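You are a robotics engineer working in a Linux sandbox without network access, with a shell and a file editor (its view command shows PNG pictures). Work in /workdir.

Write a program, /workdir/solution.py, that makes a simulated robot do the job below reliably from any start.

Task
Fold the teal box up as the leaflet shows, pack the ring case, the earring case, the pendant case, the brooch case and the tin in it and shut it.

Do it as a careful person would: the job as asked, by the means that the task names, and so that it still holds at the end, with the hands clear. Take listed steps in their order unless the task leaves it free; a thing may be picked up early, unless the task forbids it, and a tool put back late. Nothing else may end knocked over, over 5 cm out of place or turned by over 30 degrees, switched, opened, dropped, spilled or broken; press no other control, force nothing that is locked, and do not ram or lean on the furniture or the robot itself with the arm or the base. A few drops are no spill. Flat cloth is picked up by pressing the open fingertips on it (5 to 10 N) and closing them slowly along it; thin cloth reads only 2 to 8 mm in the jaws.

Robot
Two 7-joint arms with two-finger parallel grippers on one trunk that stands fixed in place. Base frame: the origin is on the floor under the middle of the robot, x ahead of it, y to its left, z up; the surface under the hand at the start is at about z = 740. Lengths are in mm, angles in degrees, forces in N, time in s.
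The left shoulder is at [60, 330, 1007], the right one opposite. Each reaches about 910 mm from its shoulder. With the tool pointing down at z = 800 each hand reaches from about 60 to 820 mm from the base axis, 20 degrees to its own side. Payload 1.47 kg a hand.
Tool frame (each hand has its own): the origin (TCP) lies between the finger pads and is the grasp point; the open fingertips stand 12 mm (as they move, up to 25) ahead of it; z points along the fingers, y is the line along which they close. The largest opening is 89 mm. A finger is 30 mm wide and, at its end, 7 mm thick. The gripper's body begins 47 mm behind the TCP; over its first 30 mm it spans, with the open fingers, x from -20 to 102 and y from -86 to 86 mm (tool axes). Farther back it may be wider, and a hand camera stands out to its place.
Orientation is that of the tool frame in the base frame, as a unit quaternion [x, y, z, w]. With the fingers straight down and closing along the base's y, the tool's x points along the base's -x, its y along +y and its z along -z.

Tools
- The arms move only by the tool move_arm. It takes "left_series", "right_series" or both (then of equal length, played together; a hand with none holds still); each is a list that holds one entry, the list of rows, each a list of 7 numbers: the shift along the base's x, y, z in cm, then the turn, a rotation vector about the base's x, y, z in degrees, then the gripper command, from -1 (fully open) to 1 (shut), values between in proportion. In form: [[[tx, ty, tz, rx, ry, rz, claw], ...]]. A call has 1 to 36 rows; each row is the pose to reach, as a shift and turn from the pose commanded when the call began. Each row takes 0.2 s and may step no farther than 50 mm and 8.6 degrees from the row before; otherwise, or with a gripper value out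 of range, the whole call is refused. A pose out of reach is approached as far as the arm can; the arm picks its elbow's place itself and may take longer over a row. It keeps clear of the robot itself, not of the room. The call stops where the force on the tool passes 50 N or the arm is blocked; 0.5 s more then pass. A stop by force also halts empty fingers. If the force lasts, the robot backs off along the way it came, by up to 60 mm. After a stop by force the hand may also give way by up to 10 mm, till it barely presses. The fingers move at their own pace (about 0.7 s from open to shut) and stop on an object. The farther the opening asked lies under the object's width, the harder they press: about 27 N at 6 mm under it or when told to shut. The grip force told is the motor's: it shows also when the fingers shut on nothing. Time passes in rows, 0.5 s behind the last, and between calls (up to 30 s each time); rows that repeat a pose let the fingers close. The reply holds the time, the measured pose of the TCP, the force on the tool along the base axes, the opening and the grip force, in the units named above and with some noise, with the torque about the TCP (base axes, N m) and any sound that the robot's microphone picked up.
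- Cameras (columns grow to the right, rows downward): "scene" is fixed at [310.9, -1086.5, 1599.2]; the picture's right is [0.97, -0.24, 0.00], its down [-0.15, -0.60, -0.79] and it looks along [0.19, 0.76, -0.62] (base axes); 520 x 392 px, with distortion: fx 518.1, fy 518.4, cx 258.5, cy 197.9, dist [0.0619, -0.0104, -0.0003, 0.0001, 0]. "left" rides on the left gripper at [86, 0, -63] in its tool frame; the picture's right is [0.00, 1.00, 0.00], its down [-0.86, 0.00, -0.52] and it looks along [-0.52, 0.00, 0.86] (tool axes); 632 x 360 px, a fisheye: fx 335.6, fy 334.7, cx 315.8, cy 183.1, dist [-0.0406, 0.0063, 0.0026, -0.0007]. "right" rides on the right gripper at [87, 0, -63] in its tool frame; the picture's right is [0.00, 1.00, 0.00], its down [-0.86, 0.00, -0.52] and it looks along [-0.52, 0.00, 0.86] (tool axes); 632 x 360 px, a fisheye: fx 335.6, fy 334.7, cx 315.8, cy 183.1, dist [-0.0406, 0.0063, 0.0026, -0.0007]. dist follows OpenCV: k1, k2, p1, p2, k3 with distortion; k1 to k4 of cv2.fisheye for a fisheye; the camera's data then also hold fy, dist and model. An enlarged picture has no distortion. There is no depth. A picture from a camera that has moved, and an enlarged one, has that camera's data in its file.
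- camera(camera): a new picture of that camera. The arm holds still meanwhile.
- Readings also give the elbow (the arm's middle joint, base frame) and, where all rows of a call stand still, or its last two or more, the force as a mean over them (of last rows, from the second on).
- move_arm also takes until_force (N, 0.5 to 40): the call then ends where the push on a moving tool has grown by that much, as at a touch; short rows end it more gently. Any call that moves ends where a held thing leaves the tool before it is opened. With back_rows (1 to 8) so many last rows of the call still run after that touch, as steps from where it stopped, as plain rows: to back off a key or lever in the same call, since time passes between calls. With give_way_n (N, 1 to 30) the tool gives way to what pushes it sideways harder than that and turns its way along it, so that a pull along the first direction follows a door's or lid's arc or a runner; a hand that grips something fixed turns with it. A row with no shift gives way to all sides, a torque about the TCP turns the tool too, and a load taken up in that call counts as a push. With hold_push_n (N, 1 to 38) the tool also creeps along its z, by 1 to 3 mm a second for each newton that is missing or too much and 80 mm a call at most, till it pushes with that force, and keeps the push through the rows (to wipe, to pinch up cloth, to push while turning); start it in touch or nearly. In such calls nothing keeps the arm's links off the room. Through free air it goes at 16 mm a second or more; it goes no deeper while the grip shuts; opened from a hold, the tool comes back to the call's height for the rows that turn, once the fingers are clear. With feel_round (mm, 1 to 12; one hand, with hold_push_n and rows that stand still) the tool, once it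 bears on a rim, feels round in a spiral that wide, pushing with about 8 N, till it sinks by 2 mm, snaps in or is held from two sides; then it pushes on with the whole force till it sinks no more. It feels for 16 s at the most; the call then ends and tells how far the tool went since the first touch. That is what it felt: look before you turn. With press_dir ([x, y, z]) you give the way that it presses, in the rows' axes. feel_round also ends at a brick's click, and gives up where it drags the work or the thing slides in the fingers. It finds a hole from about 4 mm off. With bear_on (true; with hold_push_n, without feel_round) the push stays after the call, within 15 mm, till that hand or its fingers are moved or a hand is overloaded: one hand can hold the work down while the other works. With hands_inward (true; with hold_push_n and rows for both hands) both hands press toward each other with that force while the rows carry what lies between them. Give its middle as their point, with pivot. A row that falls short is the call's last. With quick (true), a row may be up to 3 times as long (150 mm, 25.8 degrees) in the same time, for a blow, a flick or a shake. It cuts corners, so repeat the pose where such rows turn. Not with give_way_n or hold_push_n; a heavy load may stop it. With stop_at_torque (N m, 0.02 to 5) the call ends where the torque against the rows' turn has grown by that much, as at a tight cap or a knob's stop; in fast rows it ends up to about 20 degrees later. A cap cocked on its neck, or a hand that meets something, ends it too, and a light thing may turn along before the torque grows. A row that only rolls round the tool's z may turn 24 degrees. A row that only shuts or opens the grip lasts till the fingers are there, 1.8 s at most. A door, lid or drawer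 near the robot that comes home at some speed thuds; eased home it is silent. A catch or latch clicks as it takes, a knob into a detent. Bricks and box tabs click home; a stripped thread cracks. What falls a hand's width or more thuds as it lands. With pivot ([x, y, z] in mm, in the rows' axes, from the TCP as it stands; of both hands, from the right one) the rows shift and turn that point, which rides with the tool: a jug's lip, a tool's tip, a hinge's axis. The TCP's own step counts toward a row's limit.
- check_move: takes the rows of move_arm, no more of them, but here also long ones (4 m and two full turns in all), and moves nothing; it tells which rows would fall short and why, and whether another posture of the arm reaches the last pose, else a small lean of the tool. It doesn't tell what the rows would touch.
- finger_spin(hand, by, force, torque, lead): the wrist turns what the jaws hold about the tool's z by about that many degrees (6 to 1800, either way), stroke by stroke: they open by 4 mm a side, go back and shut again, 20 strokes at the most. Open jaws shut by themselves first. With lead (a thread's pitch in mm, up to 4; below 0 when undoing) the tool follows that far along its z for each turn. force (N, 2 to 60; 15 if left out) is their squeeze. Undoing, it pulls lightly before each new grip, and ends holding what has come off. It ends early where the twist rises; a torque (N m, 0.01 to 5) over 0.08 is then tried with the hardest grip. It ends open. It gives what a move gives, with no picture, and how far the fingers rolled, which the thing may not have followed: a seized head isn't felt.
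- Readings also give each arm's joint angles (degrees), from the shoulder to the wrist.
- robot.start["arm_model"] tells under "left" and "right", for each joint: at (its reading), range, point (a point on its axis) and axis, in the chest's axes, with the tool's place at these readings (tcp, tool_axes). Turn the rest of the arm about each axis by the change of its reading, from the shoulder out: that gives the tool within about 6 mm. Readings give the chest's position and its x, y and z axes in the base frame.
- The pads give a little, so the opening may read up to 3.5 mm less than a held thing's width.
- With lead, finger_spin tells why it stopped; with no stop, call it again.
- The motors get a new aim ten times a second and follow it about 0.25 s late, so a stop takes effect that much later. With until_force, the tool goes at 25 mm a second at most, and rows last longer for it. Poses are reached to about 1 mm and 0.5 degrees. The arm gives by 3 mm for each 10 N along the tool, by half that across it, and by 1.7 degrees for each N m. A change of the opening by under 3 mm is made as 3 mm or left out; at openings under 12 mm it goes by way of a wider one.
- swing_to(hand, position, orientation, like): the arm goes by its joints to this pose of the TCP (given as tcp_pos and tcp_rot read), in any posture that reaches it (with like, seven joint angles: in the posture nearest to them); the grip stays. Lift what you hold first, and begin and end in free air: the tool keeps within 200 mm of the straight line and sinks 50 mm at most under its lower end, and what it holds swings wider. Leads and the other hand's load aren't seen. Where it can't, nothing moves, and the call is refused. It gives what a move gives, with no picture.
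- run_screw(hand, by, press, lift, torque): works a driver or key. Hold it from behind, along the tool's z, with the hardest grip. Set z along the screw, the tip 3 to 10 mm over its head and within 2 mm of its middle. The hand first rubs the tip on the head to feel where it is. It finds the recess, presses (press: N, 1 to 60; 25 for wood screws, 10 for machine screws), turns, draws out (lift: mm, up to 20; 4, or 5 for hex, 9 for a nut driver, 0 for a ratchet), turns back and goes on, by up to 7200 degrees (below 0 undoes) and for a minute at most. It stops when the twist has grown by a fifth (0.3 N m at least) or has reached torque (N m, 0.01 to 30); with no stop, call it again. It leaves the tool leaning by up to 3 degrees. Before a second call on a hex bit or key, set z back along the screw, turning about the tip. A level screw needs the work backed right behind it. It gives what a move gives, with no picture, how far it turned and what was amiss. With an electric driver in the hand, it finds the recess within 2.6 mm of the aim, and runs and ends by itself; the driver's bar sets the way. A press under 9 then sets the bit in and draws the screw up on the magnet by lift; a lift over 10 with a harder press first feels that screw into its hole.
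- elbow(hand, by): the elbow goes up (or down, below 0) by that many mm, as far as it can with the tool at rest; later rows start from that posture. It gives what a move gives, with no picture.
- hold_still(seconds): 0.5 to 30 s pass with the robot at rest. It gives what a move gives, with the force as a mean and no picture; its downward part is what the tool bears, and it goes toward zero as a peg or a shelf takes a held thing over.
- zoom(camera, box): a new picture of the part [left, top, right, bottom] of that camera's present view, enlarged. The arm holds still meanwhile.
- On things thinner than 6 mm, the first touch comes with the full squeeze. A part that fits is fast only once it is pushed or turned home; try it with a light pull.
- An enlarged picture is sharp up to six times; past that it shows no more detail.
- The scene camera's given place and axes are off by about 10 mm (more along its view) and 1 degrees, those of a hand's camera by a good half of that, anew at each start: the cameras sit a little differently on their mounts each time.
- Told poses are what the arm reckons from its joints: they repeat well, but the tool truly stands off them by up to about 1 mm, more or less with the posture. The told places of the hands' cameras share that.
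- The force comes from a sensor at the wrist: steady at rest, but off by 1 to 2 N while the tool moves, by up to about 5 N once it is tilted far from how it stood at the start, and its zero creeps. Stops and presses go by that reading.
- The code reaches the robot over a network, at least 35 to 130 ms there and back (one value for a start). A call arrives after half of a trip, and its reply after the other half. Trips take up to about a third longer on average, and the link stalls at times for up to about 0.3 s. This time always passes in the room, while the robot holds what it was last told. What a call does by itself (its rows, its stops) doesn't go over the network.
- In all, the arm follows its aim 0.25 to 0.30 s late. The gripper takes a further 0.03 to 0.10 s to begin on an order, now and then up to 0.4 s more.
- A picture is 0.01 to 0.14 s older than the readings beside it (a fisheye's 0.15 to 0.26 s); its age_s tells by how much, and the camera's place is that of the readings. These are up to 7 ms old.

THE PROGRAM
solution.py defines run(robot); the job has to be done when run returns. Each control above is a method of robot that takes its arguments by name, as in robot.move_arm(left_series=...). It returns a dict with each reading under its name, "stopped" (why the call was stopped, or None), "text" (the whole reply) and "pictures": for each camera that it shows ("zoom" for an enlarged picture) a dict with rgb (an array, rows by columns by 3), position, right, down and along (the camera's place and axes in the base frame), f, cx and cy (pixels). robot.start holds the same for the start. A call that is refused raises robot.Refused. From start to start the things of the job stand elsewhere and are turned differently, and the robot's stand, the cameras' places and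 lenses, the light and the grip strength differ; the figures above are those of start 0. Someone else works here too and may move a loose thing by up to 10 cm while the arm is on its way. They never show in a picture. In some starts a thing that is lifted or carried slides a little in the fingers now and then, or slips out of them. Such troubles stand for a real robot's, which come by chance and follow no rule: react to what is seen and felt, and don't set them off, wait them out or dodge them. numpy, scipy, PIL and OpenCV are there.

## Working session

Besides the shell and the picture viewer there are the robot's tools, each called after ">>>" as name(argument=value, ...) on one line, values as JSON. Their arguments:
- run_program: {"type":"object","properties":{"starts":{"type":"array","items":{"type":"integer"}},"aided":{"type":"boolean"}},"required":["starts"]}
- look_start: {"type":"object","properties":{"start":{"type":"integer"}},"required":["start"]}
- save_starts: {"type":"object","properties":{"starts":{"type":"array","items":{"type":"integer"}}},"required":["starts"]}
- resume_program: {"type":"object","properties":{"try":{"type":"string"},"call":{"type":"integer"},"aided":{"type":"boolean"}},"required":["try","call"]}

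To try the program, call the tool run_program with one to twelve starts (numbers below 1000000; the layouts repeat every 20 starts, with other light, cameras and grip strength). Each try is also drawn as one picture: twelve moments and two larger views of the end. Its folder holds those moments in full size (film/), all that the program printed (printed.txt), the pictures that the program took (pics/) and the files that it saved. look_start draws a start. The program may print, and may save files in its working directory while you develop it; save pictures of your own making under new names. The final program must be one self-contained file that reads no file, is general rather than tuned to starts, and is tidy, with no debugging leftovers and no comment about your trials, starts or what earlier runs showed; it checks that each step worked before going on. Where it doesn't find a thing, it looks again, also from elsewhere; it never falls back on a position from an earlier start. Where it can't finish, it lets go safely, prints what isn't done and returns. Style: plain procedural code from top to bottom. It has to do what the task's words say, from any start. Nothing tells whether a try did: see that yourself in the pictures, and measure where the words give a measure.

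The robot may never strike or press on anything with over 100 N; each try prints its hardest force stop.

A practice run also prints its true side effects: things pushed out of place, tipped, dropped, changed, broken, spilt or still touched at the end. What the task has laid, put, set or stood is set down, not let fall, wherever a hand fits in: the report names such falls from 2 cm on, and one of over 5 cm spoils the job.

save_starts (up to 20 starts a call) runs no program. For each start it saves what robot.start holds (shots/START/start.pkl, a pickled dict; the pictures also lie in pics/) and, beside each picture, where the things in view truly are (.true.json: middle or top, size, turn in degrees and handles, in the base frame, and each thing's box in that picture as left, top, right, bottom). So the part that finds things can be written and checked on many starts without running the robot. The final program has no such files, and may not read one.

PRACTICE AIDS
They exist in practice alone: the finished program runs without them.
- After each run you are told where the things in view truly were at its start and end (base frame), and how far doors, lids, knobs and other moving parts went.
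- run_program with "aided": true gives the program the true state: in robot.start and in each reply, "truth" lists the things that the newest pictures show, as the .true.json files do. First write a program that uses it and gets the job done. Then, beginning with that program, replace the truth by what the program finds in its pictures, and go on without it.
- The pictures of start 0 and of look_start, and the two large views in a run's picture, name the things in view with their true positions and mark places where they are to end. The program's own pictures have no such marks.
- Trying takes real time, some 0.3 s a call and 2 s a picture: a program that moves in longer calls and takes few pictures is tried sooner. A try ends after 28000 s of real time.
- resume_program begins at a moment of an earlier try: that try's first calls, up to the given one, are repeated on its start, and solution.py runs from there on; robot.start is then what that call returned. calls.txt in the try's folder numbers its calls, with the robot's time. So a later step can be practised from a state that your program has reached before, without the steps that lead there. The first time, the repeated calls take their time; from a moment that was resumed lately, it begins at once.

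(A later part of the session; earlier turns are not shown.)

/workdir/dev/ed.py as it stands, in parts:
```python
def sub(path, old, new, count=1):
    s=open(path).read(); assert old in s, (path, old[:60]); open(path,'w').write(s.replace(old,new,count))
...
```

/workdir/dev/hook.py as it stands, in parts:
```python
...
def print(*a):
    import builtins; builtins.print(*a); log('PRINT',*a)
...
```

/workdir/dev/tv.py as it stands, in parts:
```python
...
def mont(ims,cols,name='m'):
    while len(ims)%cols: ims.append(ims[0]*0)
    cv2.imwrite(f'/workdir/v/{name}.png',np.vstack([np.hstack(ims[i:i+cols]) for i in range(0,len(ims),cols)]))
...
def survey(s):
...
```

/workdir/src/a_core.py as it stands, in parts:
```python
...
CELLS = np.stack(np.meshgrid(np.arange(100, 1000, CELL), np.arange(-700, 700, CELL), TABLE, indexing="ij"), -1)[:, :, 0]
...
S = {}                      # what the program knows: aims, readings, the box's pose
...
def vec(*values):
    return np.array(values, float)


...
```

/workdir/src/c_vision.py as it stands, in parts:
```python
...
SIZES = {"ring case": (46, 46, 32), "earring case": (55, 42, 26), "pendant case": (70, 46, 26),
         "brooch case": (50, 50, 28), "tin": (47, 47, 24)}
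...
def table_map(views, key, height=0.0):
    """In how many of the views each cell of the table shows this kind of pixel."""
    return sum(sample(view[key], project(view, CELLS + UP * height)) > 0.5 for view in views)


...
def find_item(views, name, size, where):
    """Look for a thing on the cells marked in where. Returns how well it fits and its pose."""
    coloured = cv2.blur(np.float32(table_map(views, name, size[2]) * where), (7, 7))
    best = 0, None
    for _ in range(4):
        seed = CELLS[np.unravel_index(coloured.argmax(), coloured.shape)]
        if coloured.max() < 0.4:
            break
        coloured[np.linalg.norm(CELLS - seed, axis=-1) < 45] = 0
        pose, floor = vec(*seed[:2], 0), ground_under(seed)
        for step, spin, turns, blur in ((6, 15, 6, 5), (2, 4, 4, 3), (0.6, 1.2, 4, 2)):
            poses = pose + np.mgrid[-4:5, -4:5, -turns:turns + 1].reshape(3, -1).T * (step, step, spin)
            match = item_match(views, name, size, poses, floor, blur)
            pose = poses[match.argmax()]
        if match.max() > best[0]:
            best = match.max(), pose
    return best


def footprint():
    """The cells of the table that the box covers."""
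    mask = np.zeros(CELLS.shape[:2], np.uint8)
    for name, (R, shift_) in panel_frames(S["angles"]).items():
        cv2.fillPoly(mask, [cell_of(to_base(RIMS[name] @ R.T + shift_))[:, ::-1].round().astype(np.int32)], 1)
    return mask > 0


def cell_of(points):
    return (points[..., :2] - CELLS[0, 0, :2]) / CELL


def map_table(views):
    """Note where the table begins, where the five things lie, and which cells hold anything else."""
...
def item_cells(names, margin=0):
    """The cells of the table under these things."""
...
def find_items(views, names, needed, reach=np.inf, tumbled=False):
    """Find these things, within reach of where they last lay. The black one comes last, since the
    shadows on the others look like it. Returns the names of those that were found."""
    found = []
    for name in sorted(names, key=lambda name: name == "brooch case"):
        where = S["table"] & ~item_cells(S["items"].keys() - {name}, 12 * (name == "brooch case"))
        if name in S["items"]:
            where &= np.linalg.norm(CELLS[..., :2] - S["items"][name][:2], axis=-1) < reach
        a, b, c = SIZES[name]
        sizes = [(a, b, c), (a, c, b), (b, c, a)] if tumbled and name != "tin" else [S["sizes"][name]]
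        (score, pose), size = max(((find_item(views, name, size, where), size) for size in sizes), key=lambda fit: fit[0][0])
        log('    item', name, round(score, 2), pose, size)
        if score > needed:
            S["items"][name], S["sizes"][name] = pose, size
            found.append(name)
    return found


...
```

```bash
cd /workdir; cat src/f_pack.py src/g_run.py; cat dev/hook.py dev/B dev/L dev/ed.py
```

```text
# ---------------------------------------------------------------- packing
# A grasp is the hand, its axes, the width between the jaws and the fingertips' place from the thing's foot.

SLOTS = {"ring case": (-63, 26, 1), "earring case": (0, 28, 1), "pendant case": (39, -39, 0),
         "brooch case": (-48, -38, 0), "tin": (63, 26, 1)}      # u, v, and which of these the jaws close along
BITE = 13                   # how far below a thing's top the fingertips reach


def rectangle(x0, x1, y0, y1, z):
    return rim([(x0, y0), (x1, y0), (x1, y1), (x0, y1)], 7) * (1, 1, 0) + (0, 0, z)


def hand_points(gap):
    """Points on the hand's outside, in its own axes from between the fingertips."""
    half = np.vstack([rectangle(-15, 15, gap / 2, gap / 2 + out, -back)
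                      for out, back in ((7, 0), (14, 10), (14, 26), (14, 43), (28, 52), (41, 60))]
                     + [rectangle(-37, 37, 0, 55, -64), rectangle(75, 112, 0, 25, -62), rectangle(-45, 45, 0, 45, -150)])
    return np.vstack([half, half * (1, -1, 1)])


def clearance(points, name):
    """For each set of points, how far it keeps from the box's walls, the clutter and all things but this one."""
    blocks = [(*S["items"][item], S["sizes"][item], ground_under(S["items"][item])) for item in S["items"].keys() - {name}]
    for panel, (R, shift_) in panel_frames(S["angles"]).items():
        corners = RIMS[panel] @ R.T + shift_
        low, high = corners.min(axis=0) - CARD / 2, corners.max(axis=0) + CARD / 2
        if high[2] > 10:
            blocks.append((*to_base((low + high) / 2)[:2], S["box"][2], (*(high - low)[:2], high[2]), TABLE))
    room = sample(room_round(S["clutter"]), cell_of(points)[..., ::-1], 99) + np.maximum(points[..., 2] - TABLE - 30, 0) / 2
    for x, y, yaw, size, floor in blocks:
        offset = (points[..., 0] - x + 1j * (points[..., 1] - y)) / complex(*cs(yaw))
        room = np.minimum(room, np.maximum.reduce([abs(offset.real) - size[0] / 2, abs(offset.imag) - size[1] / 2,
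                                                   points[..., 2] - floor - size[2]]))
    return room.min(axis=-1)


def grasp_cost(name, feet, grasp):
    """How hard it is to have this grasp with the thing's foot at each of these points."""
    hand, axes, width, offset = grasp
    room = clearance((feet + offset)[:, None] + hand_points(width + 16) @ axes.T, name)
    position = feet + offset - 25 * axes[:, 2]
    return (30 * np.maximum(3 - room, 0) + 2 * np.maximum(10 - room, 0)
            + 3 * np.maximum(strain(hand, position, axes), strain(hand, position + 130 * UP, axes)))


def foot(name):
    return vec(*S["items"][name][:2], ground_under(S["items"][name]))


def fits_slot(name, grasp):
    return grasp[1][2, 2] < -0.999 and grasp[2] == S["sizes"][name][SLOTS[name][2]]


def choose_grasp(name):
    """The best way to take a thing, if possible one that also sets it into the box."""
    (_, y, yaw), size = S["items"][name], S["sizes"][name]
    hand = "left" if y > 0 else "right"
    options = []
    for spin in range(0, 360, 30 if name == "tin" else 90):
        for lean in (0, 14, 28, 42):
            camera, slant = heading(yaw + spin), cs(lean)[1]
            axes = frame(slant * camera - cs(lean)[0] * UP, camera)
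            grasp = hand, axes, size[spin % 180 == 0], 6 * slant * camera + max(size[2] - BITE, 5 + 15 * slant) * UP
            cost = grasp_cost(name, foot(name)[None], grasp)[0] + lean / 3 + 25 * (not fits_slot(name, grasp))
            options.append((cost + 3 * abs(axes - S["aim"][hand][1]).max(), grasp))
    cost, grasp = min(options, key=lambda option: option[0])
    log('  grasp', name, hand, 'cost', cost, 'fingers', grasp[1][:, 2] * 100, 'camera', bearing(grasp[1][:, 0]), grasp[2])
    return grasp


def grasp_pose(place, grasp, above, gap):
    _, axes, width, offset = grasp
    return place + offset + above * UP - finger_length(width) * axes[:, 2], axes, gap


def holding(grasp):
    return abs(opening(grasp[0]) - grasp[2] + 1) < 5


def search_item(name):
    """Look for a thing all over the table; it may have fallen on its side."""
    for height in (1080, 1020):
        if find_items(survey(height), [name], 1.2, tumbled=True):
            return
    raise Failed(f"the {name} was not found")


def pick(name):
    """Take a thing off the table. Returns the grasp, or None if it is not in the fingers."""
    for _ in range(5):
        hand, axes, width, _ = grasp = choose_grasp(name)
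        stand_back(other(hand))
        travel(hand, grasp_pose(foot(name), grasp, 80, width + 16))
        before = foot(name)
        if not find_items([look(hand)], [name], 0.55, reach=150):
            return None
        grasp = choose_grasp(name)
        if grasp[0] == hand and np.linalg.norm(foot(name) - before) < 15 and abs(grasp[1] - axes).max() < 0.22:
            break
    else:
        return None
    move(hand, grasp_pose(foot(name), grasp, 45, width + 16))
    tare(hand)
    if move(hand, grasp_pose(foot(name), grasp, 0, None), step=5, until_force=6):
        set_gap(hand, width - 8)
        log('  gripped', opening(hand), force(hand))
        if holding(grasp) and shift(hand, 30 * UP) and holding(grasp):
            S["carried"] = name, grasp
            return grasp
        move(hand, grasp_pose(foot(name), grasp, 1, None), step=5, until_force=6)
        set_gap(hand, width + 16)
    shift(hand, 90 * UP)
    return None


def set_down(name, place, grasp):
    """Carry the thing there and set it down. Returns False if it slipped out, or met something on its way down."""
    hand, axes, width, _ = grasp
    travel(hand, grasp_pose(place, grasp, 90, None))
    if holding(grasp):
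        move(hand, grasp_pose(place, grasp, -1.5, None), step=5, until_force=6)
    height = measured(hand)[0][2] - grasp_pose(place, grasp, 0, None)[0][2]
    log('  set', name, tip(hand), height, opening(hand), force(hand))
    kept = holding(grasp)
    if kept and height > 14:
        shift(hand, (90 - height) * UP)
        return False
    set_gap(hand, width + 5)
    del S["carried"]
    shift(hand, max(120 - height, 30) * UP)
    S["items"][name] = vec(*place[:2], bearing(axes[:, 0 if width == S["sizes"][name][1] else 1]))
    return kept


def free_spot(name, grasp):
    """A place on the table near the thing, with room all round and easy to reach."""
    hand, spots = grasp[0], CELLS[::3, ::3].reshape(-1, 3)
    room = room_round(S["clutter"] | ~S["table"] | footprint() | item_cells(S["items"].keys() - {name}))
    cost = (np.linalg.norm(spots - foot(name), axis=1) / 25 + short_of(room, spots, 90)
            + np.maximum(abs(stretch(hand, spots, -UP) - 470) - 130, 0) + np.maximum(-SIDE[hand] * spots[:, 1], 0))
    best = np.argsort(cost)[:150]
    return spots[best[np.argmin(cost[best] + grasp_cost(name, spots[best], grasp))]]


def free_slot(name, grasp):
    """The place nearest to the thing's slot where it and the fingers fit into the box, and the grasp turned for it."""
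    (hand, _, width, offset), size = grasp, S["sizes"][name]
    depth = size[0] + size[1] - width
    points = np.vstack([hand_points(width + 5), *[rectangle(-k * depth / 2, k * depth / 2, -k * width / 2, k * width / 2, offset[2])
                                                  for k in (0.4, 1)]])
    options = []
    for closing, (camera, half) in enumerate(((V, (width / 2, depth / 2)), (U, (depth / 2, width / 2)))):
        spots = np.mgrid[-150:151:3, -120:121:3].reshape(2, -1).T + SLOTS[name][:2]
        spots = spots[np.all((spots - half >= (-89, -76)) & (spots + half <= (89, 58)), axis=1)]
        places = to_base(np.c_[spots, np.full(len(spots), CARD)])
        for way in (camera, -camera):
            axes = frame(-UP, along(way))
            room = clearance((places + offset)[:, None] + points @ axes.T, name)
            cost = (np.linalg.norm(spots - SLOTS[name][:2], axis=1) + 12 * np.maximum(4 - room, 0) + 40 * (closing != SLOTS[name][2])
                    + strain(hand, places + offset, axes) + abs(wrist_roll(hand, places, axes)[1]) / 30)
            options.append((cost.min(), room[cost.argmin()], places[cost.argmin()], (hand, axes, width, offset)))
    _, room, place, grasp = min(options, key=lambda option: option[0])
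    log('  slot', name, to_box(place), 'room', room)
    if room < -1:
        raise Failed(f"there is no room for the {name} in the box")
    return place, grasp


def in_box(name):
    u, v, _ = to_box(foot(name))
    return abs(u) < 82 and -64 < v < 56


def put_aside():
    """Set what is in the fingers down on the table."""
    name, grasp = S["carried"]
    set_down(name, free_spot(name, grasp), grasp)


def pack(name):
    """Put a thing into the box; one that lies awkwardly is first moved to a free spot."""
    if name not in S["items"]:
        search_item(name)
    for _ in range(8):
        grasp = pick(name)
        if grasp and fits_slot(name, grasp):
            for _ in range(3):
                if "carried" in S:
                    travel(grasp[0], grasp_pose(to_base((0, 0, CARD)), free_slot(name, grasp)[1], 135, None))
                    find_items(locate(), S["packed"], 0.55, reach=40)
                    set_down(name, *free_slot(name, grasp))
        if "carried" in S:
            put_aside()
        if not find_items([look(hand) for hand in SIDE], [name], 0.5, reach=150):
            search_item(name)
        if in_box(name):
            S["packed"].append(name)
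            return
    raise Failed(f"the {name} could not be put into the box")


# ---------------------------------------------------------------- shutting

BRACE = leaning(0, -1.2, U)
BACK_CREASE, LID_CREASE = vec(0, -81.5, 1.5), vec(0, -81.5, 59.6)


def behind_lid(crease, radius, angle, lean):
    """The back hand's fingers against the lid's outer face, this far from a crease."""
    point = crease + radius * ray(-V, angle) + 1.5 * ray(-V, angle - 90) + 15 * ray(-V, -lean)
    return at(point, leaning(0, np.tan(np.radians(lean)), -V))


def lift_lid():
    """Lift the lid and the back wall off the table, by the corner where the flap stands up."""
    hand, attitude, length = S["back"], leaning(0, -0.07, -V), BACK_CREASE[1] - FLAP_HINGE + 1.5
    reach_edge(hand, BACK_CREASE - (length + 30) * V, -V, attitude)
    if not seat(hand, BACK_CREASE - (length + 2) * V, -V, attitude, 4):
        raise Failed("the fingers did not find the lid's edge")
    start = S["aim"][hand][0] + along(length * V)
    for angle, inward in ((8, 0), (18, 0), (30, 2), (45, 6)):
        move(hand, (start + along((length - inward) * ray(-V, angle) + angle / 18 * ray(-V, angle + 90)), None, None), step=20)
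        log('  lift', angle, force(hand)); peek()


def shut_lid():
    """Sweep the lid over, tuck its flap in behind the front wall, and press it home."""
    front, back = S["front"], S["back"]

    def on_flap(v, z):
        return at((0, v + 4.5, z - 5.4), BRACE)

    travel(front, at((0, 110, 130), BRACE))
    lower(front, at((0, 105, 32), BRACE))
    move(front, at((0, 88.5, 32), BRACE))
    if S["angles"]["back wall"] < 25:
        lift_lid()
    else:
        travel(back, behind_lid(BACK_CREASE, 230, 35, 0))
    move(back, behind_lid(BACK_CREASE, 195, 60, 15), behind_lid(BACK_CREASE, 187, 78, 30), *[behind_lid(LID_CREASE, *step) for step in (
        (128, 90, 35), (125, 105, 35), (110, 120, 30), (85, 135, 20), (62, 148, 8), (55, 155, 0))], step=10)
    log('  over', force(back)); peek()
    move(front, on_flap(115, 40), on_flap(115, 130), on_flap(96, 130), on_flap(77, 108), on_flap(69, 100), on_flap(60, 95), step=10)
    log('  flap', force(front), force(back)); peek()
    for angle, v, z in ((159, 61, 86), (162, 62, 81), (165, 64, 78)):
        move_hands({back: [behind_lid(LID_CREASE, 55, angle, 0)], front: [on_flap(v, z)]})
        log('  tuck', force(front), force(back)); peek()
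    move(front, on_flap(90, 95), on_flap(90, 120))
    for angle in (170, 175, 179):
        move(back, behind_lid(LID_CREASE, 55, angle, 0))
        log('  down', force(back)); peek()
        if force(back)[2] > 9:
            raise Failed("the lid caught on something")
    move(front, at((0, 62, 100), leaning(0, -0.6, U)))
    tare(front)
    move(front, at((0, 62, 68), leaning(0, -0.6, U)), step=5, until_force=8)
    let_go(back)
    for load in (6, 16):
        bear(front, load * UP)
    log('  pressed', tip(front), force(front)); peek()
    if not 62 < tip(front)[2] < 70:
        raise Failed("the lid did not come down on the walls")
    S["angles"].update({name: 90 for name in S["angles"]})


def shut():
    for _ in range(3):
        try:
            shut_lid()
        except Failed as trouble:
            print(f"lid: {trouble}")
        for hand in (S["front"], S["back"]):
            let_go(hand)
            shift(hand, along((V if hand == S["front"] else -V) * 40) + 40 * UP)
        clear_hands()
        locate([{"back wall": wall, "lid": lid} for wall in (0, 40, 55, 70, 90) for lid in (0, 20, 40, 55, 70, 80, 90)])
        if min(S["angles"]["back wall"], S["angles"]["lid"]) > 84:
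            return
    raise Failed("the lid would not stay shut")


# ---------------------------------------------------------------- the job

def survey(height):
    """Look over the table from four places with each hand."""
    move_hands({hand: [(vec(*measured(hand)[0][:2], max(measured(hand)[0][2], 1000)), None, 0)] for hand in SIDE}, step=40)
    for hand, side in SIDE.items():
        swing(hand, vec(400, 330 * side, height + 20), frame(-UP, (0, -side, 0)))
    views = []
    for hand, side in SIDE.items():
        views.append(look(hand))
        for x, y, camera in ((330, 130, (-1, -0.3)), (540, 130, (1, 0)), (480, 260, (0, 1))):
            swing(hand, vec(x, y * side, height), frame(-UP, (camera[0], camera[1] * side, 0)))
            move(hand, (None, None, None))
            views.append(look(hand))
    return views


def find_things():
    for height in (1080, 1140, 1020):
        views = survey(height)
        if find_blank(views):
            break
    else:
        raise Failed("the teal box was not found")
    S["front"], S["back"] = list(SIDE)[::S["mirror"]]
    map_table(views)
    clear_hands()
    locate()


def fold_sides():
    slide_box(FRONT_WORK)
    for end in ENDS:
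        fold(end + " side", 70, fold_side, end)


def fold_ears():
    for wall in ("back", "front"):
        for end in ENDS:
            fold(f"{end} {wall} ear", 60, fold_ear, end, wall)


def fold_front_wall():
    front, back = S["front"], S["back"]
    fold_front()
    lock_front()
    let_go(back)
    for end in ENDS:
        tuck_ear(back, end)
    stand_back(back)
    move(front, (measured(front)[0] + 2 * UP, None, 25), (None, None, None), (None, None, None))
    let_go(front)
    stand_back(front)
    locate()


def fold_back_wall():
    slide_box(LID_WORK)
    S["stand"][S["back"]] = 370
    raise_back()


def fold_lid():
    for end in ENDS:
        fold(end + " wing", 86, fold_wing, end)
    fold("flap", 52, fold_flap)
    let_go(S["front"])


def pack_things():
    S["stand"][S["front"]] = 280
    clear_hands()
    for name in SLOTS:
        pack(name)
    clear_hands()


def give_up():
    """Set down what is carried, and take both hands off the box."""
    for hand in SIDE:
        try:
            if "carried" in S and S["carried"][1][0] == hand:
                put_aside()
            elif opening(hand) > 1:
                set_gap(hand, opening(hand) + 12)
            if "box" in S:
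                let_go(hand)
        except Failed as trouble:
            print(f"{hand} hand: {trouble}")


def run(robot):
    S.update(robot=robot, reply=robot.start, zero={}, load={}, heard="", items={}, sizes=dict(SIZES), packed=[],
             mount={hand: np.zeros(6) for hand in SIDE}, stand={hand: 150 for hand in SIDE},
             angles={name: 0.0 for name in list(PANELS)[1:]})
    S["aim"] = {hand: (*measured(hand), opening(hand)) for hand in SIDE}
    steps = [("finding the box", find_things), ("the sides", fold_sides), ("the ears", fold_ears),
             ("the front wall", fold_front_wall), ("the back wall", fold_back_wall), ("the wings and the flap", fold_lid),
             ("packing", pack_things), ("shutting", shut)]
    for index, (_, step) in enumerate(steps):
        try:
            step()
        except Failed as trouble:
            give_up()
            print(f"Stopped: {trouble}. Not done: {', '.join(title for title, _ in steps[index:])}.")
            return
    print("The box is folded, packed and shut.")


# ======== dev harness
import pickle as _pk, copy as _cp, traceback as _tb, os as _os
np.set_printoptions(suppress=True,linewidth=200,precision=1)
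def log(*a):
    with open('log.txt','a') as f: f.write(' '.join(f'{x:.1f}' if isinstance(x,float) else str(x) for x in a)+'\n')
_command=command; _N=[0]; _T={}; TRUST=True
def command(name,**kw):
    aim=dict(S['aim']); r=_command(name,**kw); _N[0]+=1
    rec=dict(n=_N[0],name=name,kw=kw,aim=aim,reply=r,state=_cp.deepcopy({k:v for k,v in S.items() if k in('box','angles','mount','mirror','front','back','items','zero','sizes')}))
    if name not in('camera','zoom'): rec['reply']={k:v for k,v in r.items() if k!='pictures'}
    else: _T.update({t['name']:t for t in r.get('truth') or []})
    with open('rec.pkl','ab') as f: _pk.dump(rec,f)
    if r.get('stopped') or 'heard' in r['text'] or 'out of reach' in r['text']: log('   call',_N[0],'t',r['time'],(r.get('stopped') or '')[:60],[l[:150] for l in r['text'].split('\n') if 'heard' in l or 'out of reach' in l])
    return r
def tname(n,mirror):
    n=n.replace('far','left' if mirror>0 else 'right').replace('near','right' if mirror>0 else 'left').replace('wing','lid wing')
    return 'teal box '+('lid flap' if n=='flap' else n)
def true_state(T,mirror):
    ang={n:T[tname(n,mirror)]['now'] for n in list(PANELS)[1:] if tname(n,mirror) in T}
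    b=T.get('teal box')
    if not b: return None,ang
    A=[(0,0)];Bp=[b['centre'][:2]]
    for n,p in {'front wall':(0,81.5),'back wall':(0,-81.5),'far side':(101.5,0),'near side':(-101.5,0),'lid':(0,-139.6),'flap':(0,-292.7)}.items():
        t=T.get(tname(n,mirror))
        if t and (n not in('lid','flap') or abs(ang.get('back wall',9))+abs(ang.get('lid',9))<4): A.append((p[0],p[1]*mirror));Bp.append(t['pivot'][:2])
    if len(A)<3: return vec(*b['centre'][:2],wrap(2*b['yaw'])/2),ang
    A=np.array(A)@[1,1j];Bp=np.array(Bp)@[1,1j]; r=np.sum((Bp-Bp.mean())*np.conj(A-A.mean())); r/=abs(r); o=Bp.mean()-r*A.mean()
    return vec(o.real,o.imag,np.degrees(np.angle(r))),ang
def _ab(n): return ''.join(w[0] for w in n.split())+('w' if n=='near wing' or n=='far wing' else '')
def peek(tag='',cams=('scene',)):
    if not AIDED: return
    _T.clear()
    for c in cams: command('camera',camera=c)
    p,a=true_state(_T,S['mirror'])
    log('      T',tag,' '.join(f'{_ab(n)}={v:.0f}' for n,v in a.items() if abs(v)>.9),(to_box(vec(*p[:2],TABLE))[:2],round(p[2]-S['box'][2],1),_T['teal box']['tilt']) if p is not None else '')
_locate=locate
def locate(*a,**k):
    _T.clear(); old=dict(S['angles']); v=_locate(*a,**k)
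    if AIDED:
        p,ang=true_state(_T,S['mirror'])
        log('  LOC',_N[0],S['box'],'err',S['box']-p if p is not None else None,' '.join(f"{_ab(n)}={t:.0f}/{S['angles'][n]:.0f}" for n,t in ang.items() if abs(t)>.9 or S['angles'][n]))
        if not TRUST:
            if p is not None: S['box']=p
            S['angles']={**old,**{n:(t if abs(t)>3 else 0.0) for n,t in ang.items()}}
    return v
def mark(tag):
    log('MARK',tag,'call',_N[0],'t',S['reply']['time'],*[np.round(S['reply'][h+'_joint angles']).astype(int).tolist() for h in SIDE])
    with open(f'state{_N[0]}.pkl','wb') as f: _pk.dump({k:v for k,v in S.items() if k not in('robot','reply')},f)
def _marked(f):
    def g(*a,**k):
        mark(f.__name__+' '+' '.join(x for x in a if isinstance(x,str))); return f(*a,**k)
    return g
for _n in 'fold_sides fold_ears fold_front_wall lock_front fold_back_wall slide_box fold_side fold_ear tuck_ear pinch_flap pull_up raise_back fold_wing fold_flap pack_things pack shut fold_lid give_up'.split():
    if _n in globals(): globals()[_n]=_marked(globals()[_n])
_find_items=find_items
def find_items(views,names,*a,**k):
    f=_find_items(views,names,*a,**k)
    for n in f:
        if AIDED and n in _T: log('      err',n,S['items'][n][:2]-_T[n]['centre'][:2],round(wrap(4*(S['items'][n][2]-_T[n]['yaw']))/4,1),'z',_T[n]['centre'][2],'tilt',_T[n].get('tilt'),'box',to_box(vec(*_T[n]['centre']))[:2])
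    return f
def print(*a):
    import builtins; builtins.print(*a); log('PRINT',*a)
_run=run
def run(robot):
    global AIDED
    AIDED='truth' in robot.start
    try:
        if 'RESUME' in globals():
            S.update(_pk.loads(RESUME)); S.update(robot=robot,reply=robot.start if 'left_tcp_pos' in robot.start else None); _N[0]=RESUME_N
            if S['reply'] is None: command('hold_still',seconds=.5)
            resumed()
        else: _run(robot)
    except Exception: log(_tb.format_exc()[-700:])
    mark('end')
#!/bin/bash
# dev/B [run call 'python body of resumed()']
cd /workdir; cat src/*.py dev/hook.py > solution.py
[ -n "$TRUST" ] && echo "TRUST=True" >> solution.py
if [ -n "$1" ]; then python3 - "$@" <<'P' >> solution.py
import sys,glob,zlib,base64
d=sorted(glob.glob(f'/workdir/runs/{sys.argv[1]}*'))[0]
print(f"import zlib,base64\nRESUME=zlib.decompress(base64.b64decode({base64.b64encode(zlib.compress(open(f'{d}/state{sys.argv[2]}.pkl','rb').read()))!r}))\nRESUME_N={sys.argv[2]}\ndef resumed():\n    front,back=S['front'],S['back']")
for l in sys.argv[3].split('\n'): print('    '+l)
P
fi
python3 dev/undef.py
#!/bin/bash
# dev/L run[_startN] [cols]
for d in $(ls -d /workdir/runs/${1} /workdir/runs/${1}_start* 2>/dev/null); do echo "=== $(basename $d)"; cut -c1-${2:-200} $d/log.txt; done
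def sub(path, old, new, count=1):
    s=open(path).read(); assert old in s, (path, old[:60]); open(path,'w').write(s.replace(old,new,count))
def between(path, a, b, new):
    s=open(path).read(); i=s.index(a); j=s.index(b,i) if b else len(s); open(path,'w').write(s[:i]+new+s[j:])
A,B,C,D,E,F,G=['/workdir/src/'+n+'.py' for n in 'a_core b_box c_vision d_hands e_fold f_pack g_run'.split()]
```

```bash
cd /workdir; cat /tmp/t10.py; echo ------; cat /tmp/t12.py; echo -----; cat /tmp/t13.py; echo ----; cat dev/rec.py dev/tv.py; ls runs | tail -30
```

```text
exec(open('/workdir/dev/tv.py').read())
LOG=[]
def log(*a): LOG.append(a)
import os
for s in map(int,sys.argv[1:]):
    f=f'/tmp/map2_{s}.pkl'
    if os.path.exists(f): S.update(pickle.load(open(f,'rb')))
    else:
        Vs,T=survey(s); S.update(items={},sizes=dict(SIZES)); map_table(Vs)
        S['front'],S['back']=list(SIDE)[::S['mirror']]
        S['box0']=S['box']; S['box']=S['box1']=best_place(FRONT_WORK)
        S['angles'].update({n:90 for n in PANELS if 'side' in n or 'front' in n or n in('wall top','inner wall')}); S['angles'].update({'far back ear':98,'near back ear':98})
        S['box']=best_place(LID_WORK); S['angles'].update({'far wing':94,'near wing':94,'flap':66})
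        pickle.dump(S,open(f,'wb'))
    S['aim']={h:(vec(400,0,900),frame(-UP,(0,SIDE[h],0)),0) for h in SIDE}
    o=[]; t0=time.time()
    for n in SLOTS:
        g=choose_grasp(n); c=LOG[-1][4]; t=f"{n[:3]} c{c:.0f}"
        k=0
        while not fits_slot(n,g) and k<2:
            sp=free_spot(n,g); t+=f" L{np.degrees(np.arccos(-g[1][2,2])):.0f} w{g[2]}>{np.linalg.norm(sp-foot(n)):.0f}mm c{grasp_cost(n,sp[None],g)[0]:.0f}"
            S['items'][n]=vec(*sp[:2],S['items'][n][2]); g=choose_grasp(n); t+=f"/{LOG[-1][4]:.0f}"; k+=1
        p,g2=free_slot(n,g); d=to_box(p)[:2]-SLOTS[n][:2]
        st=strain(g2[0],p+g2[3]+25*UP,g2[1])
        if np.abs(d).max()>.1 or LOG[-1][-1]<3 or st>0: t+=f" slot{d.round()} r{LOG[-1][-1]:.0f} s{st:.0f}"
        S['items'][n]=vec(*p[:2],bearing(g2[1][:,0 if g2[2]==S['sizes'][n][1] else 1])); o.append(t)
    print(s,S['box0'].round(),S['box1'].round(),S['box'].round(),'\n    ',' | '.join(o),f'{time.time()-t0:.0f}s',flush=True)
------
exec(open('/workdir/dev/tv.py').read())
def log(*a): pass
for s,n in ((2,'pendant case'),(3,'earring case'),(7,'earring case'),(17,'ring case'),(17,'earring case'),(17,'pendant case'),(11,'pendant case')):
    S.update(pickle.load(open(f'/tmp/map2_{s}.pkl','rb')))
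    S['aim']={h:(vec(400,0,900),frame(-UP,(0,SIDE[h],0)),0) for h in SIDE}
    for m in SLOTS:
        if m==n: break
        S['items'][m]=vec(*to_base((*SLOTS[m][:2],0))[:2],S['box'][2])
    print(s,n,S['items'][n],to_box(foot(n)))
    size=S['sizes'][n]; yaw=S['items'][n][2]
    for spin in range(0,360,90):
        o=[]
        for lean in (0,14,28,42):
            camera, slant = heading(yaw + spin), cs(lean)[1]
            axes = frame(slant * camera - cs(lean)[0] * UP, camera); w=size[spin % 180 == 0]; off=6 * slant * camera + max(size[2] - BITE, 5 + 15 * slant) * UP
            p=foot(n)+off; o.append(f"{clearance((p+hand_points(w+16)@axes.T)[None],n)[0]:4.0f}/{stretch('left',p,axes[:,2]):.0f}/{wrist_roll('left',p,axes)[1]:4.0f}")
        print('   ',w,*o)
-----
exec(open('/workdir/dev/tv.py').read())
def log(*a): print(*a)
Vs,T=survey(17); S.update(items={},sizes=dict(SIZES)); map_table(Vs)
for n in SIZES: print(n,T[n]['centre'],T[n]['yaw'])
for n in ('ring case','earring case'):
    c=cv2.blur(np.float32(table_map(Vs,n,SIZES[n][2])*S['table']),(7,7))
    for m in ('ring case','earring case'):
        i=cell_of(vec(*T[m]['centre'])).round().astype(int); print(n,'colour at',m,c[i[0]-4:i[0]+5,i[1]-4:i[1]+5].max(), item_match(Vs,n,SIZES[n],vec(*T[m]['centre'][:2],T[m]['yaw'])[None],TABLE,2))
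----
import pickle,glob
def load(run):
    d=sorted(glob.glob(f'/workdir/runs/{run}*'))[0] if not run.startswith('/') else run
    out=[]
    with open(d+'/rec.pkl','rb') as f:
        while True:
            try: out.append(pickle.load(f))
            except EOFError: return out
def pics(run):
    o=[]
    for r in load(run):
        if 'left_tcp_pos' in r['reply']: last=r['reply']
        if r['name'] in('camera','zoom'):
            k='zoom' if r['name']=='zoom' else r['kw']['camera']
            o.append(dict(r['reply']['pictures'][k],cam=r['kw']['camera'],truth={t['name']:t for t in r['reply'].get('truth') or []},reply=last,n=r['n'],state=r['state']))
    return o
import sys,glob,time; sys.path.insert(0,'/workdir/dev')
from rec import *
for f in sorted(glob.glob('/workdir/src/*.py')): exec(compile(open(f).read(),f,'exec'))
np.set_printoptions(suppress=True,linewidth=200,precision=2)
def fresh(): S.update(mount={h:np.zeros(6) for h in SIDE},angles={n:0.0 for n in list(PANELS)[1:]},mirror=1)
def true_box(T):
    b=T['teal box']; a=b['yaw']-180
    ws=[t for n,t in T.items() if n in('teal box lid','teal box inner wall','teal box lid flap') and abs(t['now'])<1]
    return vec(*b['centre'][:2],wrap(2*a)/2)
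def overlay(view,sc=1):
    im=np.ascontiguousarray(view['rgb'][:,:,::-1]); im=cv2.resize(im,None,fx=sc,fy=sc)
    for p in panel_pixels(view,S['box'],S['angles']): 
        if np.abs(p).max()<3000: cv2.circle(im,tuple(np.round(((p+.5)*sc-.5)*8).astype(int).tolist()),6,(0,0,255),-1,cv2.LINE_AA,3)
    return im
def mont(ims,cols,name='m'):
    while len(ims)%cols: ims.append(ims[0]*0)
    cv2.imwrite(f'/workdir/v/{name}.png',np.vstack([np.hstack(ims[i:i+cols]) for i in range(0,len(ims),cols)]))
def true_flat(T):
    """precise pose from the many rounded pivots of a flat blank"""
    piv={'front wall':(0,81.5),'wall top':(0,139.8),'inner wall':(0,146.5),'back wall':(0,-81.5),'lid':(0,-139.6),'lid flap':(0,-292.7),'left side':(101.5,0),'right side':(-101.5,0),
     'left front ear':(131,78.3),'right front ear':(-131,78.3),'left back ear':(131,-78.3),'right back ear':(-131,-78.3)}
    A=[(0,0)];Bp=[T['teal box']['centre'][:2]]
    for n,p in piv.items():
        t=T.get('teal box '+n)
        if t and abs(t['now'])<2: A.append(p);Bp.append(t['pivot'][:2])
    A=np.array(A)@[1,1j];Bp=np.array(Bp)@[1,1j]; r=np.sum((Bp-Bp.mean())*np.conj(A-A.mean())); r/=abs(r); o=Bp.mean()-r*A.mean()
    return vec(o.real,o.imag,wrap(2*np.degrees(np.angle(r)))/2)
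def survey_pics(s):
    return pics([d for r in('039','040','041') for d in glob.glob(f'/workdir/runs/{r}_start{s}')][0])
def survey(s):
    import os
    P=survey_pics(s); fresh(); Vs=[read_picture(p['cam'],p) for p in P[:8]]; T={}
    for p in P: T.update(p['truth'])
    f=f'/tmp/sv{s}.pkl'
    if os.path.exists(f): S.update(pickle.load(open(f,'rb')))
    else:
        ok=find_blank(Vs); print(s,ok,S["box"]-true_flat(T),fit_box(Vs,{},scales=(1,))); pickle.dump({k:S[k] for k in('box','mount','mirror')},open(f,'wb'))
    return Vs,T
039_start2
039_start5
040_start0
040_start3
040_start4
040_start6
040_start7
040_start8
040_start9
041_start10
041_start11
041_start13
041_start14
041_start15
041_start17
041_start19
042_start0
042_start1
042_start12
043_start1
044_start1
044_start12
045_start1
046_start1
047_start1
048_start1
049_start1
050_start1
051_start1
052_start1
```

```bash
cd /workdir; cat > /tmp/t14.py <<'E'
exec(open('/workdir/dev/tv.py').read())
def log(*a): pass
ims=[]
for s in map(int,sys.argv[1:]):
    Vs,T=survey(s); S.update(items={},sizes=dict(SIZES)); map_table(Vs)
    im=np.zeros((*CELLS.shape[:2],3),np.uint8); im[S['table']]=(120,160,200); im[footprint()]=(160,160,0); im[S['clutter']]=(0,0,255); im[item_cells(S['items'])]=(255,0,0)
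    for n,t in T.items():
        if not n.startswith('teal') and 'centre' in t:
            c=cell_of(vec(*t['centre'])); cv2.circle(im,(int(c[1]),int(c[0])),2,(0,255,0),-1)
    im=np.ascontiguousarray(im[::-1,::-1][20:200]); cv2.putText(im,str(s),(5,170),0,.6,(255,255,255),1); ims.append(im)
    print(s,{n[:3]:np.linalg.norm(S['items'][n][:2]-T[n]['centre'][:2]).round(1) for n in S['items']},[n for n in T if not n.startswith('teal') and n not in SIZES])
mont(ims,4)
E
python3 - <<'E'
exec(open('/workdir/dev/ed.py').read())
sub(C,'''        where = S["table"] & ~item_cells(S["items"].keys() - {name}, 12 * (name == "brooch case"))''','''        where = S["table"] & ~item_cells(S["items"].keys() - {name}, 12)''')
sub(C,'''    best = 0, None
    for _ in range(4):
        seed = CELLS[np.unravel_index(coloured.argmax(), coloured.shape)]
        if coloured.max() < 0.4:''','''    best, least = (0, None), max(0.4, 0.3 * coloured.max())
    for _ in range(4):
        seed = CELLS[np.unravel_index(coloured.argmax(), coloured.shape)]
        if coloured.max() < least:''')
E
time python3 /tmp/t14.py 0 1 2 3 5 7 9 11 12 14 17 18
```

```text
0 {'rin': np.float64(0.0), 'ear': np.float64(1.6), 'pen': np.float64(1.2), 'tin': np.float64(0.8), 'bro': np.float64(1.1)} ['filigree ring']
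1 {'rin': np.float64(1.4), 'ear': np.float64(1.9), 'pen': np.float64(2.3), 'tin': np.float64(2.4), 'bro': np.float64(1.5)} ['filigree ring', 'plain band', 'rough signet', 'leaflet']
2 {'rin': np.float64(1.9), 'ear': np.float64(1.4), 'pen': np.float64(3.2), 'tin': np.float64(3.1), 'bro': np.float64(819.6)} ['filigree ring']
3 {'rin': np.float64(1.8), 'ear': np.float64(1.5), 'pen': np.float64(1.2), 'tin': np.float64(1.4), 'bro': np.float64(1.2)} ['filigree ring', 'plain band', 'leaflet']
5 {'rin': np.float64(0.7), 'ear': np.float64(0.2), 'pen': np.float64(2.5), 'tin': np.float64(1.6), 'bro': np.float64(2.0)} ['filigree ring']
7 {'rin': np.float64(1.9), 'ear': np.float64(1.6), 'pen': np.float64(3.0), 'tin': np.float64(2.4), 'bro': np.float64(2.2)} ['filigree ring', 'plain band', 'leaflet']
9 {'rin': np.float64(2.6), 'ear': np.float64(2.2), 'pen': np.float64(2.6), 'tin': np.float64(1.9), 'bro': np.float64(1.5)} ['filigree ring', 'plain band', 'rough signet', 'leaflet']
11 {'rin': np.float64(4.7), 'ear': np.float64(3.9), 'pen': np.float64(4.8), 'tin': np.float64(2.3), 'bro': np.float64(4.0)} ['filigree ring', 'plain band', 'leaflet']
12 {'rin': np.float64(1.2), 'ear': np.float64(2.7), 'pen': np.float64(0.4), 'tin': np.float64(0.6), 'bro': np.float64(0.7)} ['filigree ring', 'plain band', 'rough signet']
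14 {'rin': np.float64(2.4), 'ear': np.float64(1.5), 'pen': np.float64(3.6), 'tin': np.float64(1.7), 'bro': np.float64(1.6)} ['filigree ring', 'rough signet', 'plain band']
17 {'rin': np.float64(1.8), 'ear': np.float64(0.6), 'pen': np.float64(2.8), 'tin': np.float64(1.2), 'bro': np.float64(1.2)} ['filigree ring', 'plain band', 'rough signet']
18 {'rin': np.float64(1.5), 'ear': np.float64(3.3), 'pen': np.float64(2.9), 'tin': np.float64(2.3), 'bro': np.float64(2.8)} ['filigree ring']
real	0m15.155s
user	0m16.355s
sys	0m0.851s
```

View /workdir/v/m.png

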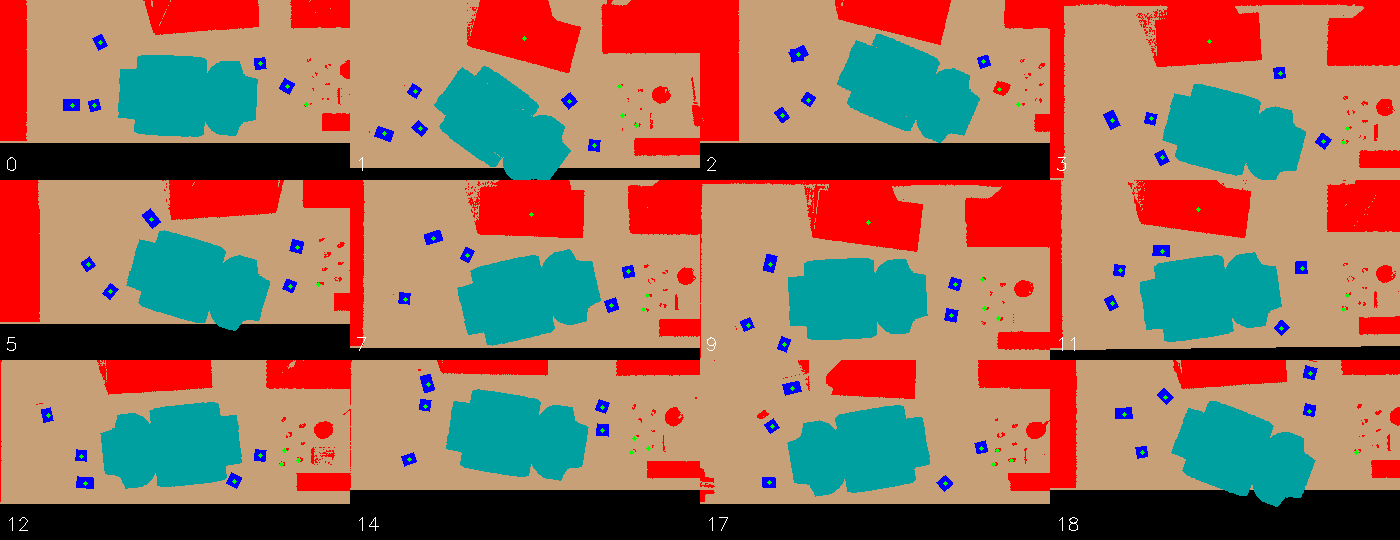

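```bash
cd /workdir; cat > /tmp/t15.py <<'E'
exec(open('/workdir/dev/tv.py').read())
def log(*a): print(*a)
s=int(sys.argv[1])
Vs,T=survey(s); S.update(items={},sizes=dict(SIZES)); map_table(Vs)
n='brooch case'
print(T[n]['centre'],T[n]['yaw'],S['items'][n])
where = S["table"] & ~item_cells(S["items"].keys() - {n}, 12)
c=cv2.blur(np.float32(table_map(Vs,n,SIZES[n][2])*where),(7,7))
for _ in range(5):
    seed = CELLS[np.unravel_index(c.argmax(), c.shape)]; print(seed,c.max()); c[np.linalg.norm(CELLS - seed, axis=-1) < 45] = 0
ims=[]
for v in Vs:
    im=v['rgb'][:,:,::-1].copy(); im[v[n]]=(0,0,255); ims.append(cv2.resize(im,None,fx=.6,fy=.6))
mont(ims,4,'m2')
E
python3 /tmp/t15.py 2
```

```text
    item ring case 4.93 [520.6 264.   56.2] (46, 46, 32)
    item earring case 4.94 [457.4 370.   35.8] (55, 42, 26)
    item pendant case 4.39 [703.2 304.  -62.8] (70, 46, 26)
    item tin 3.23 [ 671.2 -438.   -73.4] (47, 47, 24)
    item brooch case 2.89 [698.  310.4   5.8] (50, 50, 28)
[563.0, -498.0, 754.0] -24.0 [698.  310.4   5.8]
[ 556. -500.  740.] 3.0
[ 616. -700.  740.] 1.8775511
[672. 276. 740.] 1.1632653
[ 628. -224.  740.] 0.97959185
[ 440. -148.  740.] 0.877551
```

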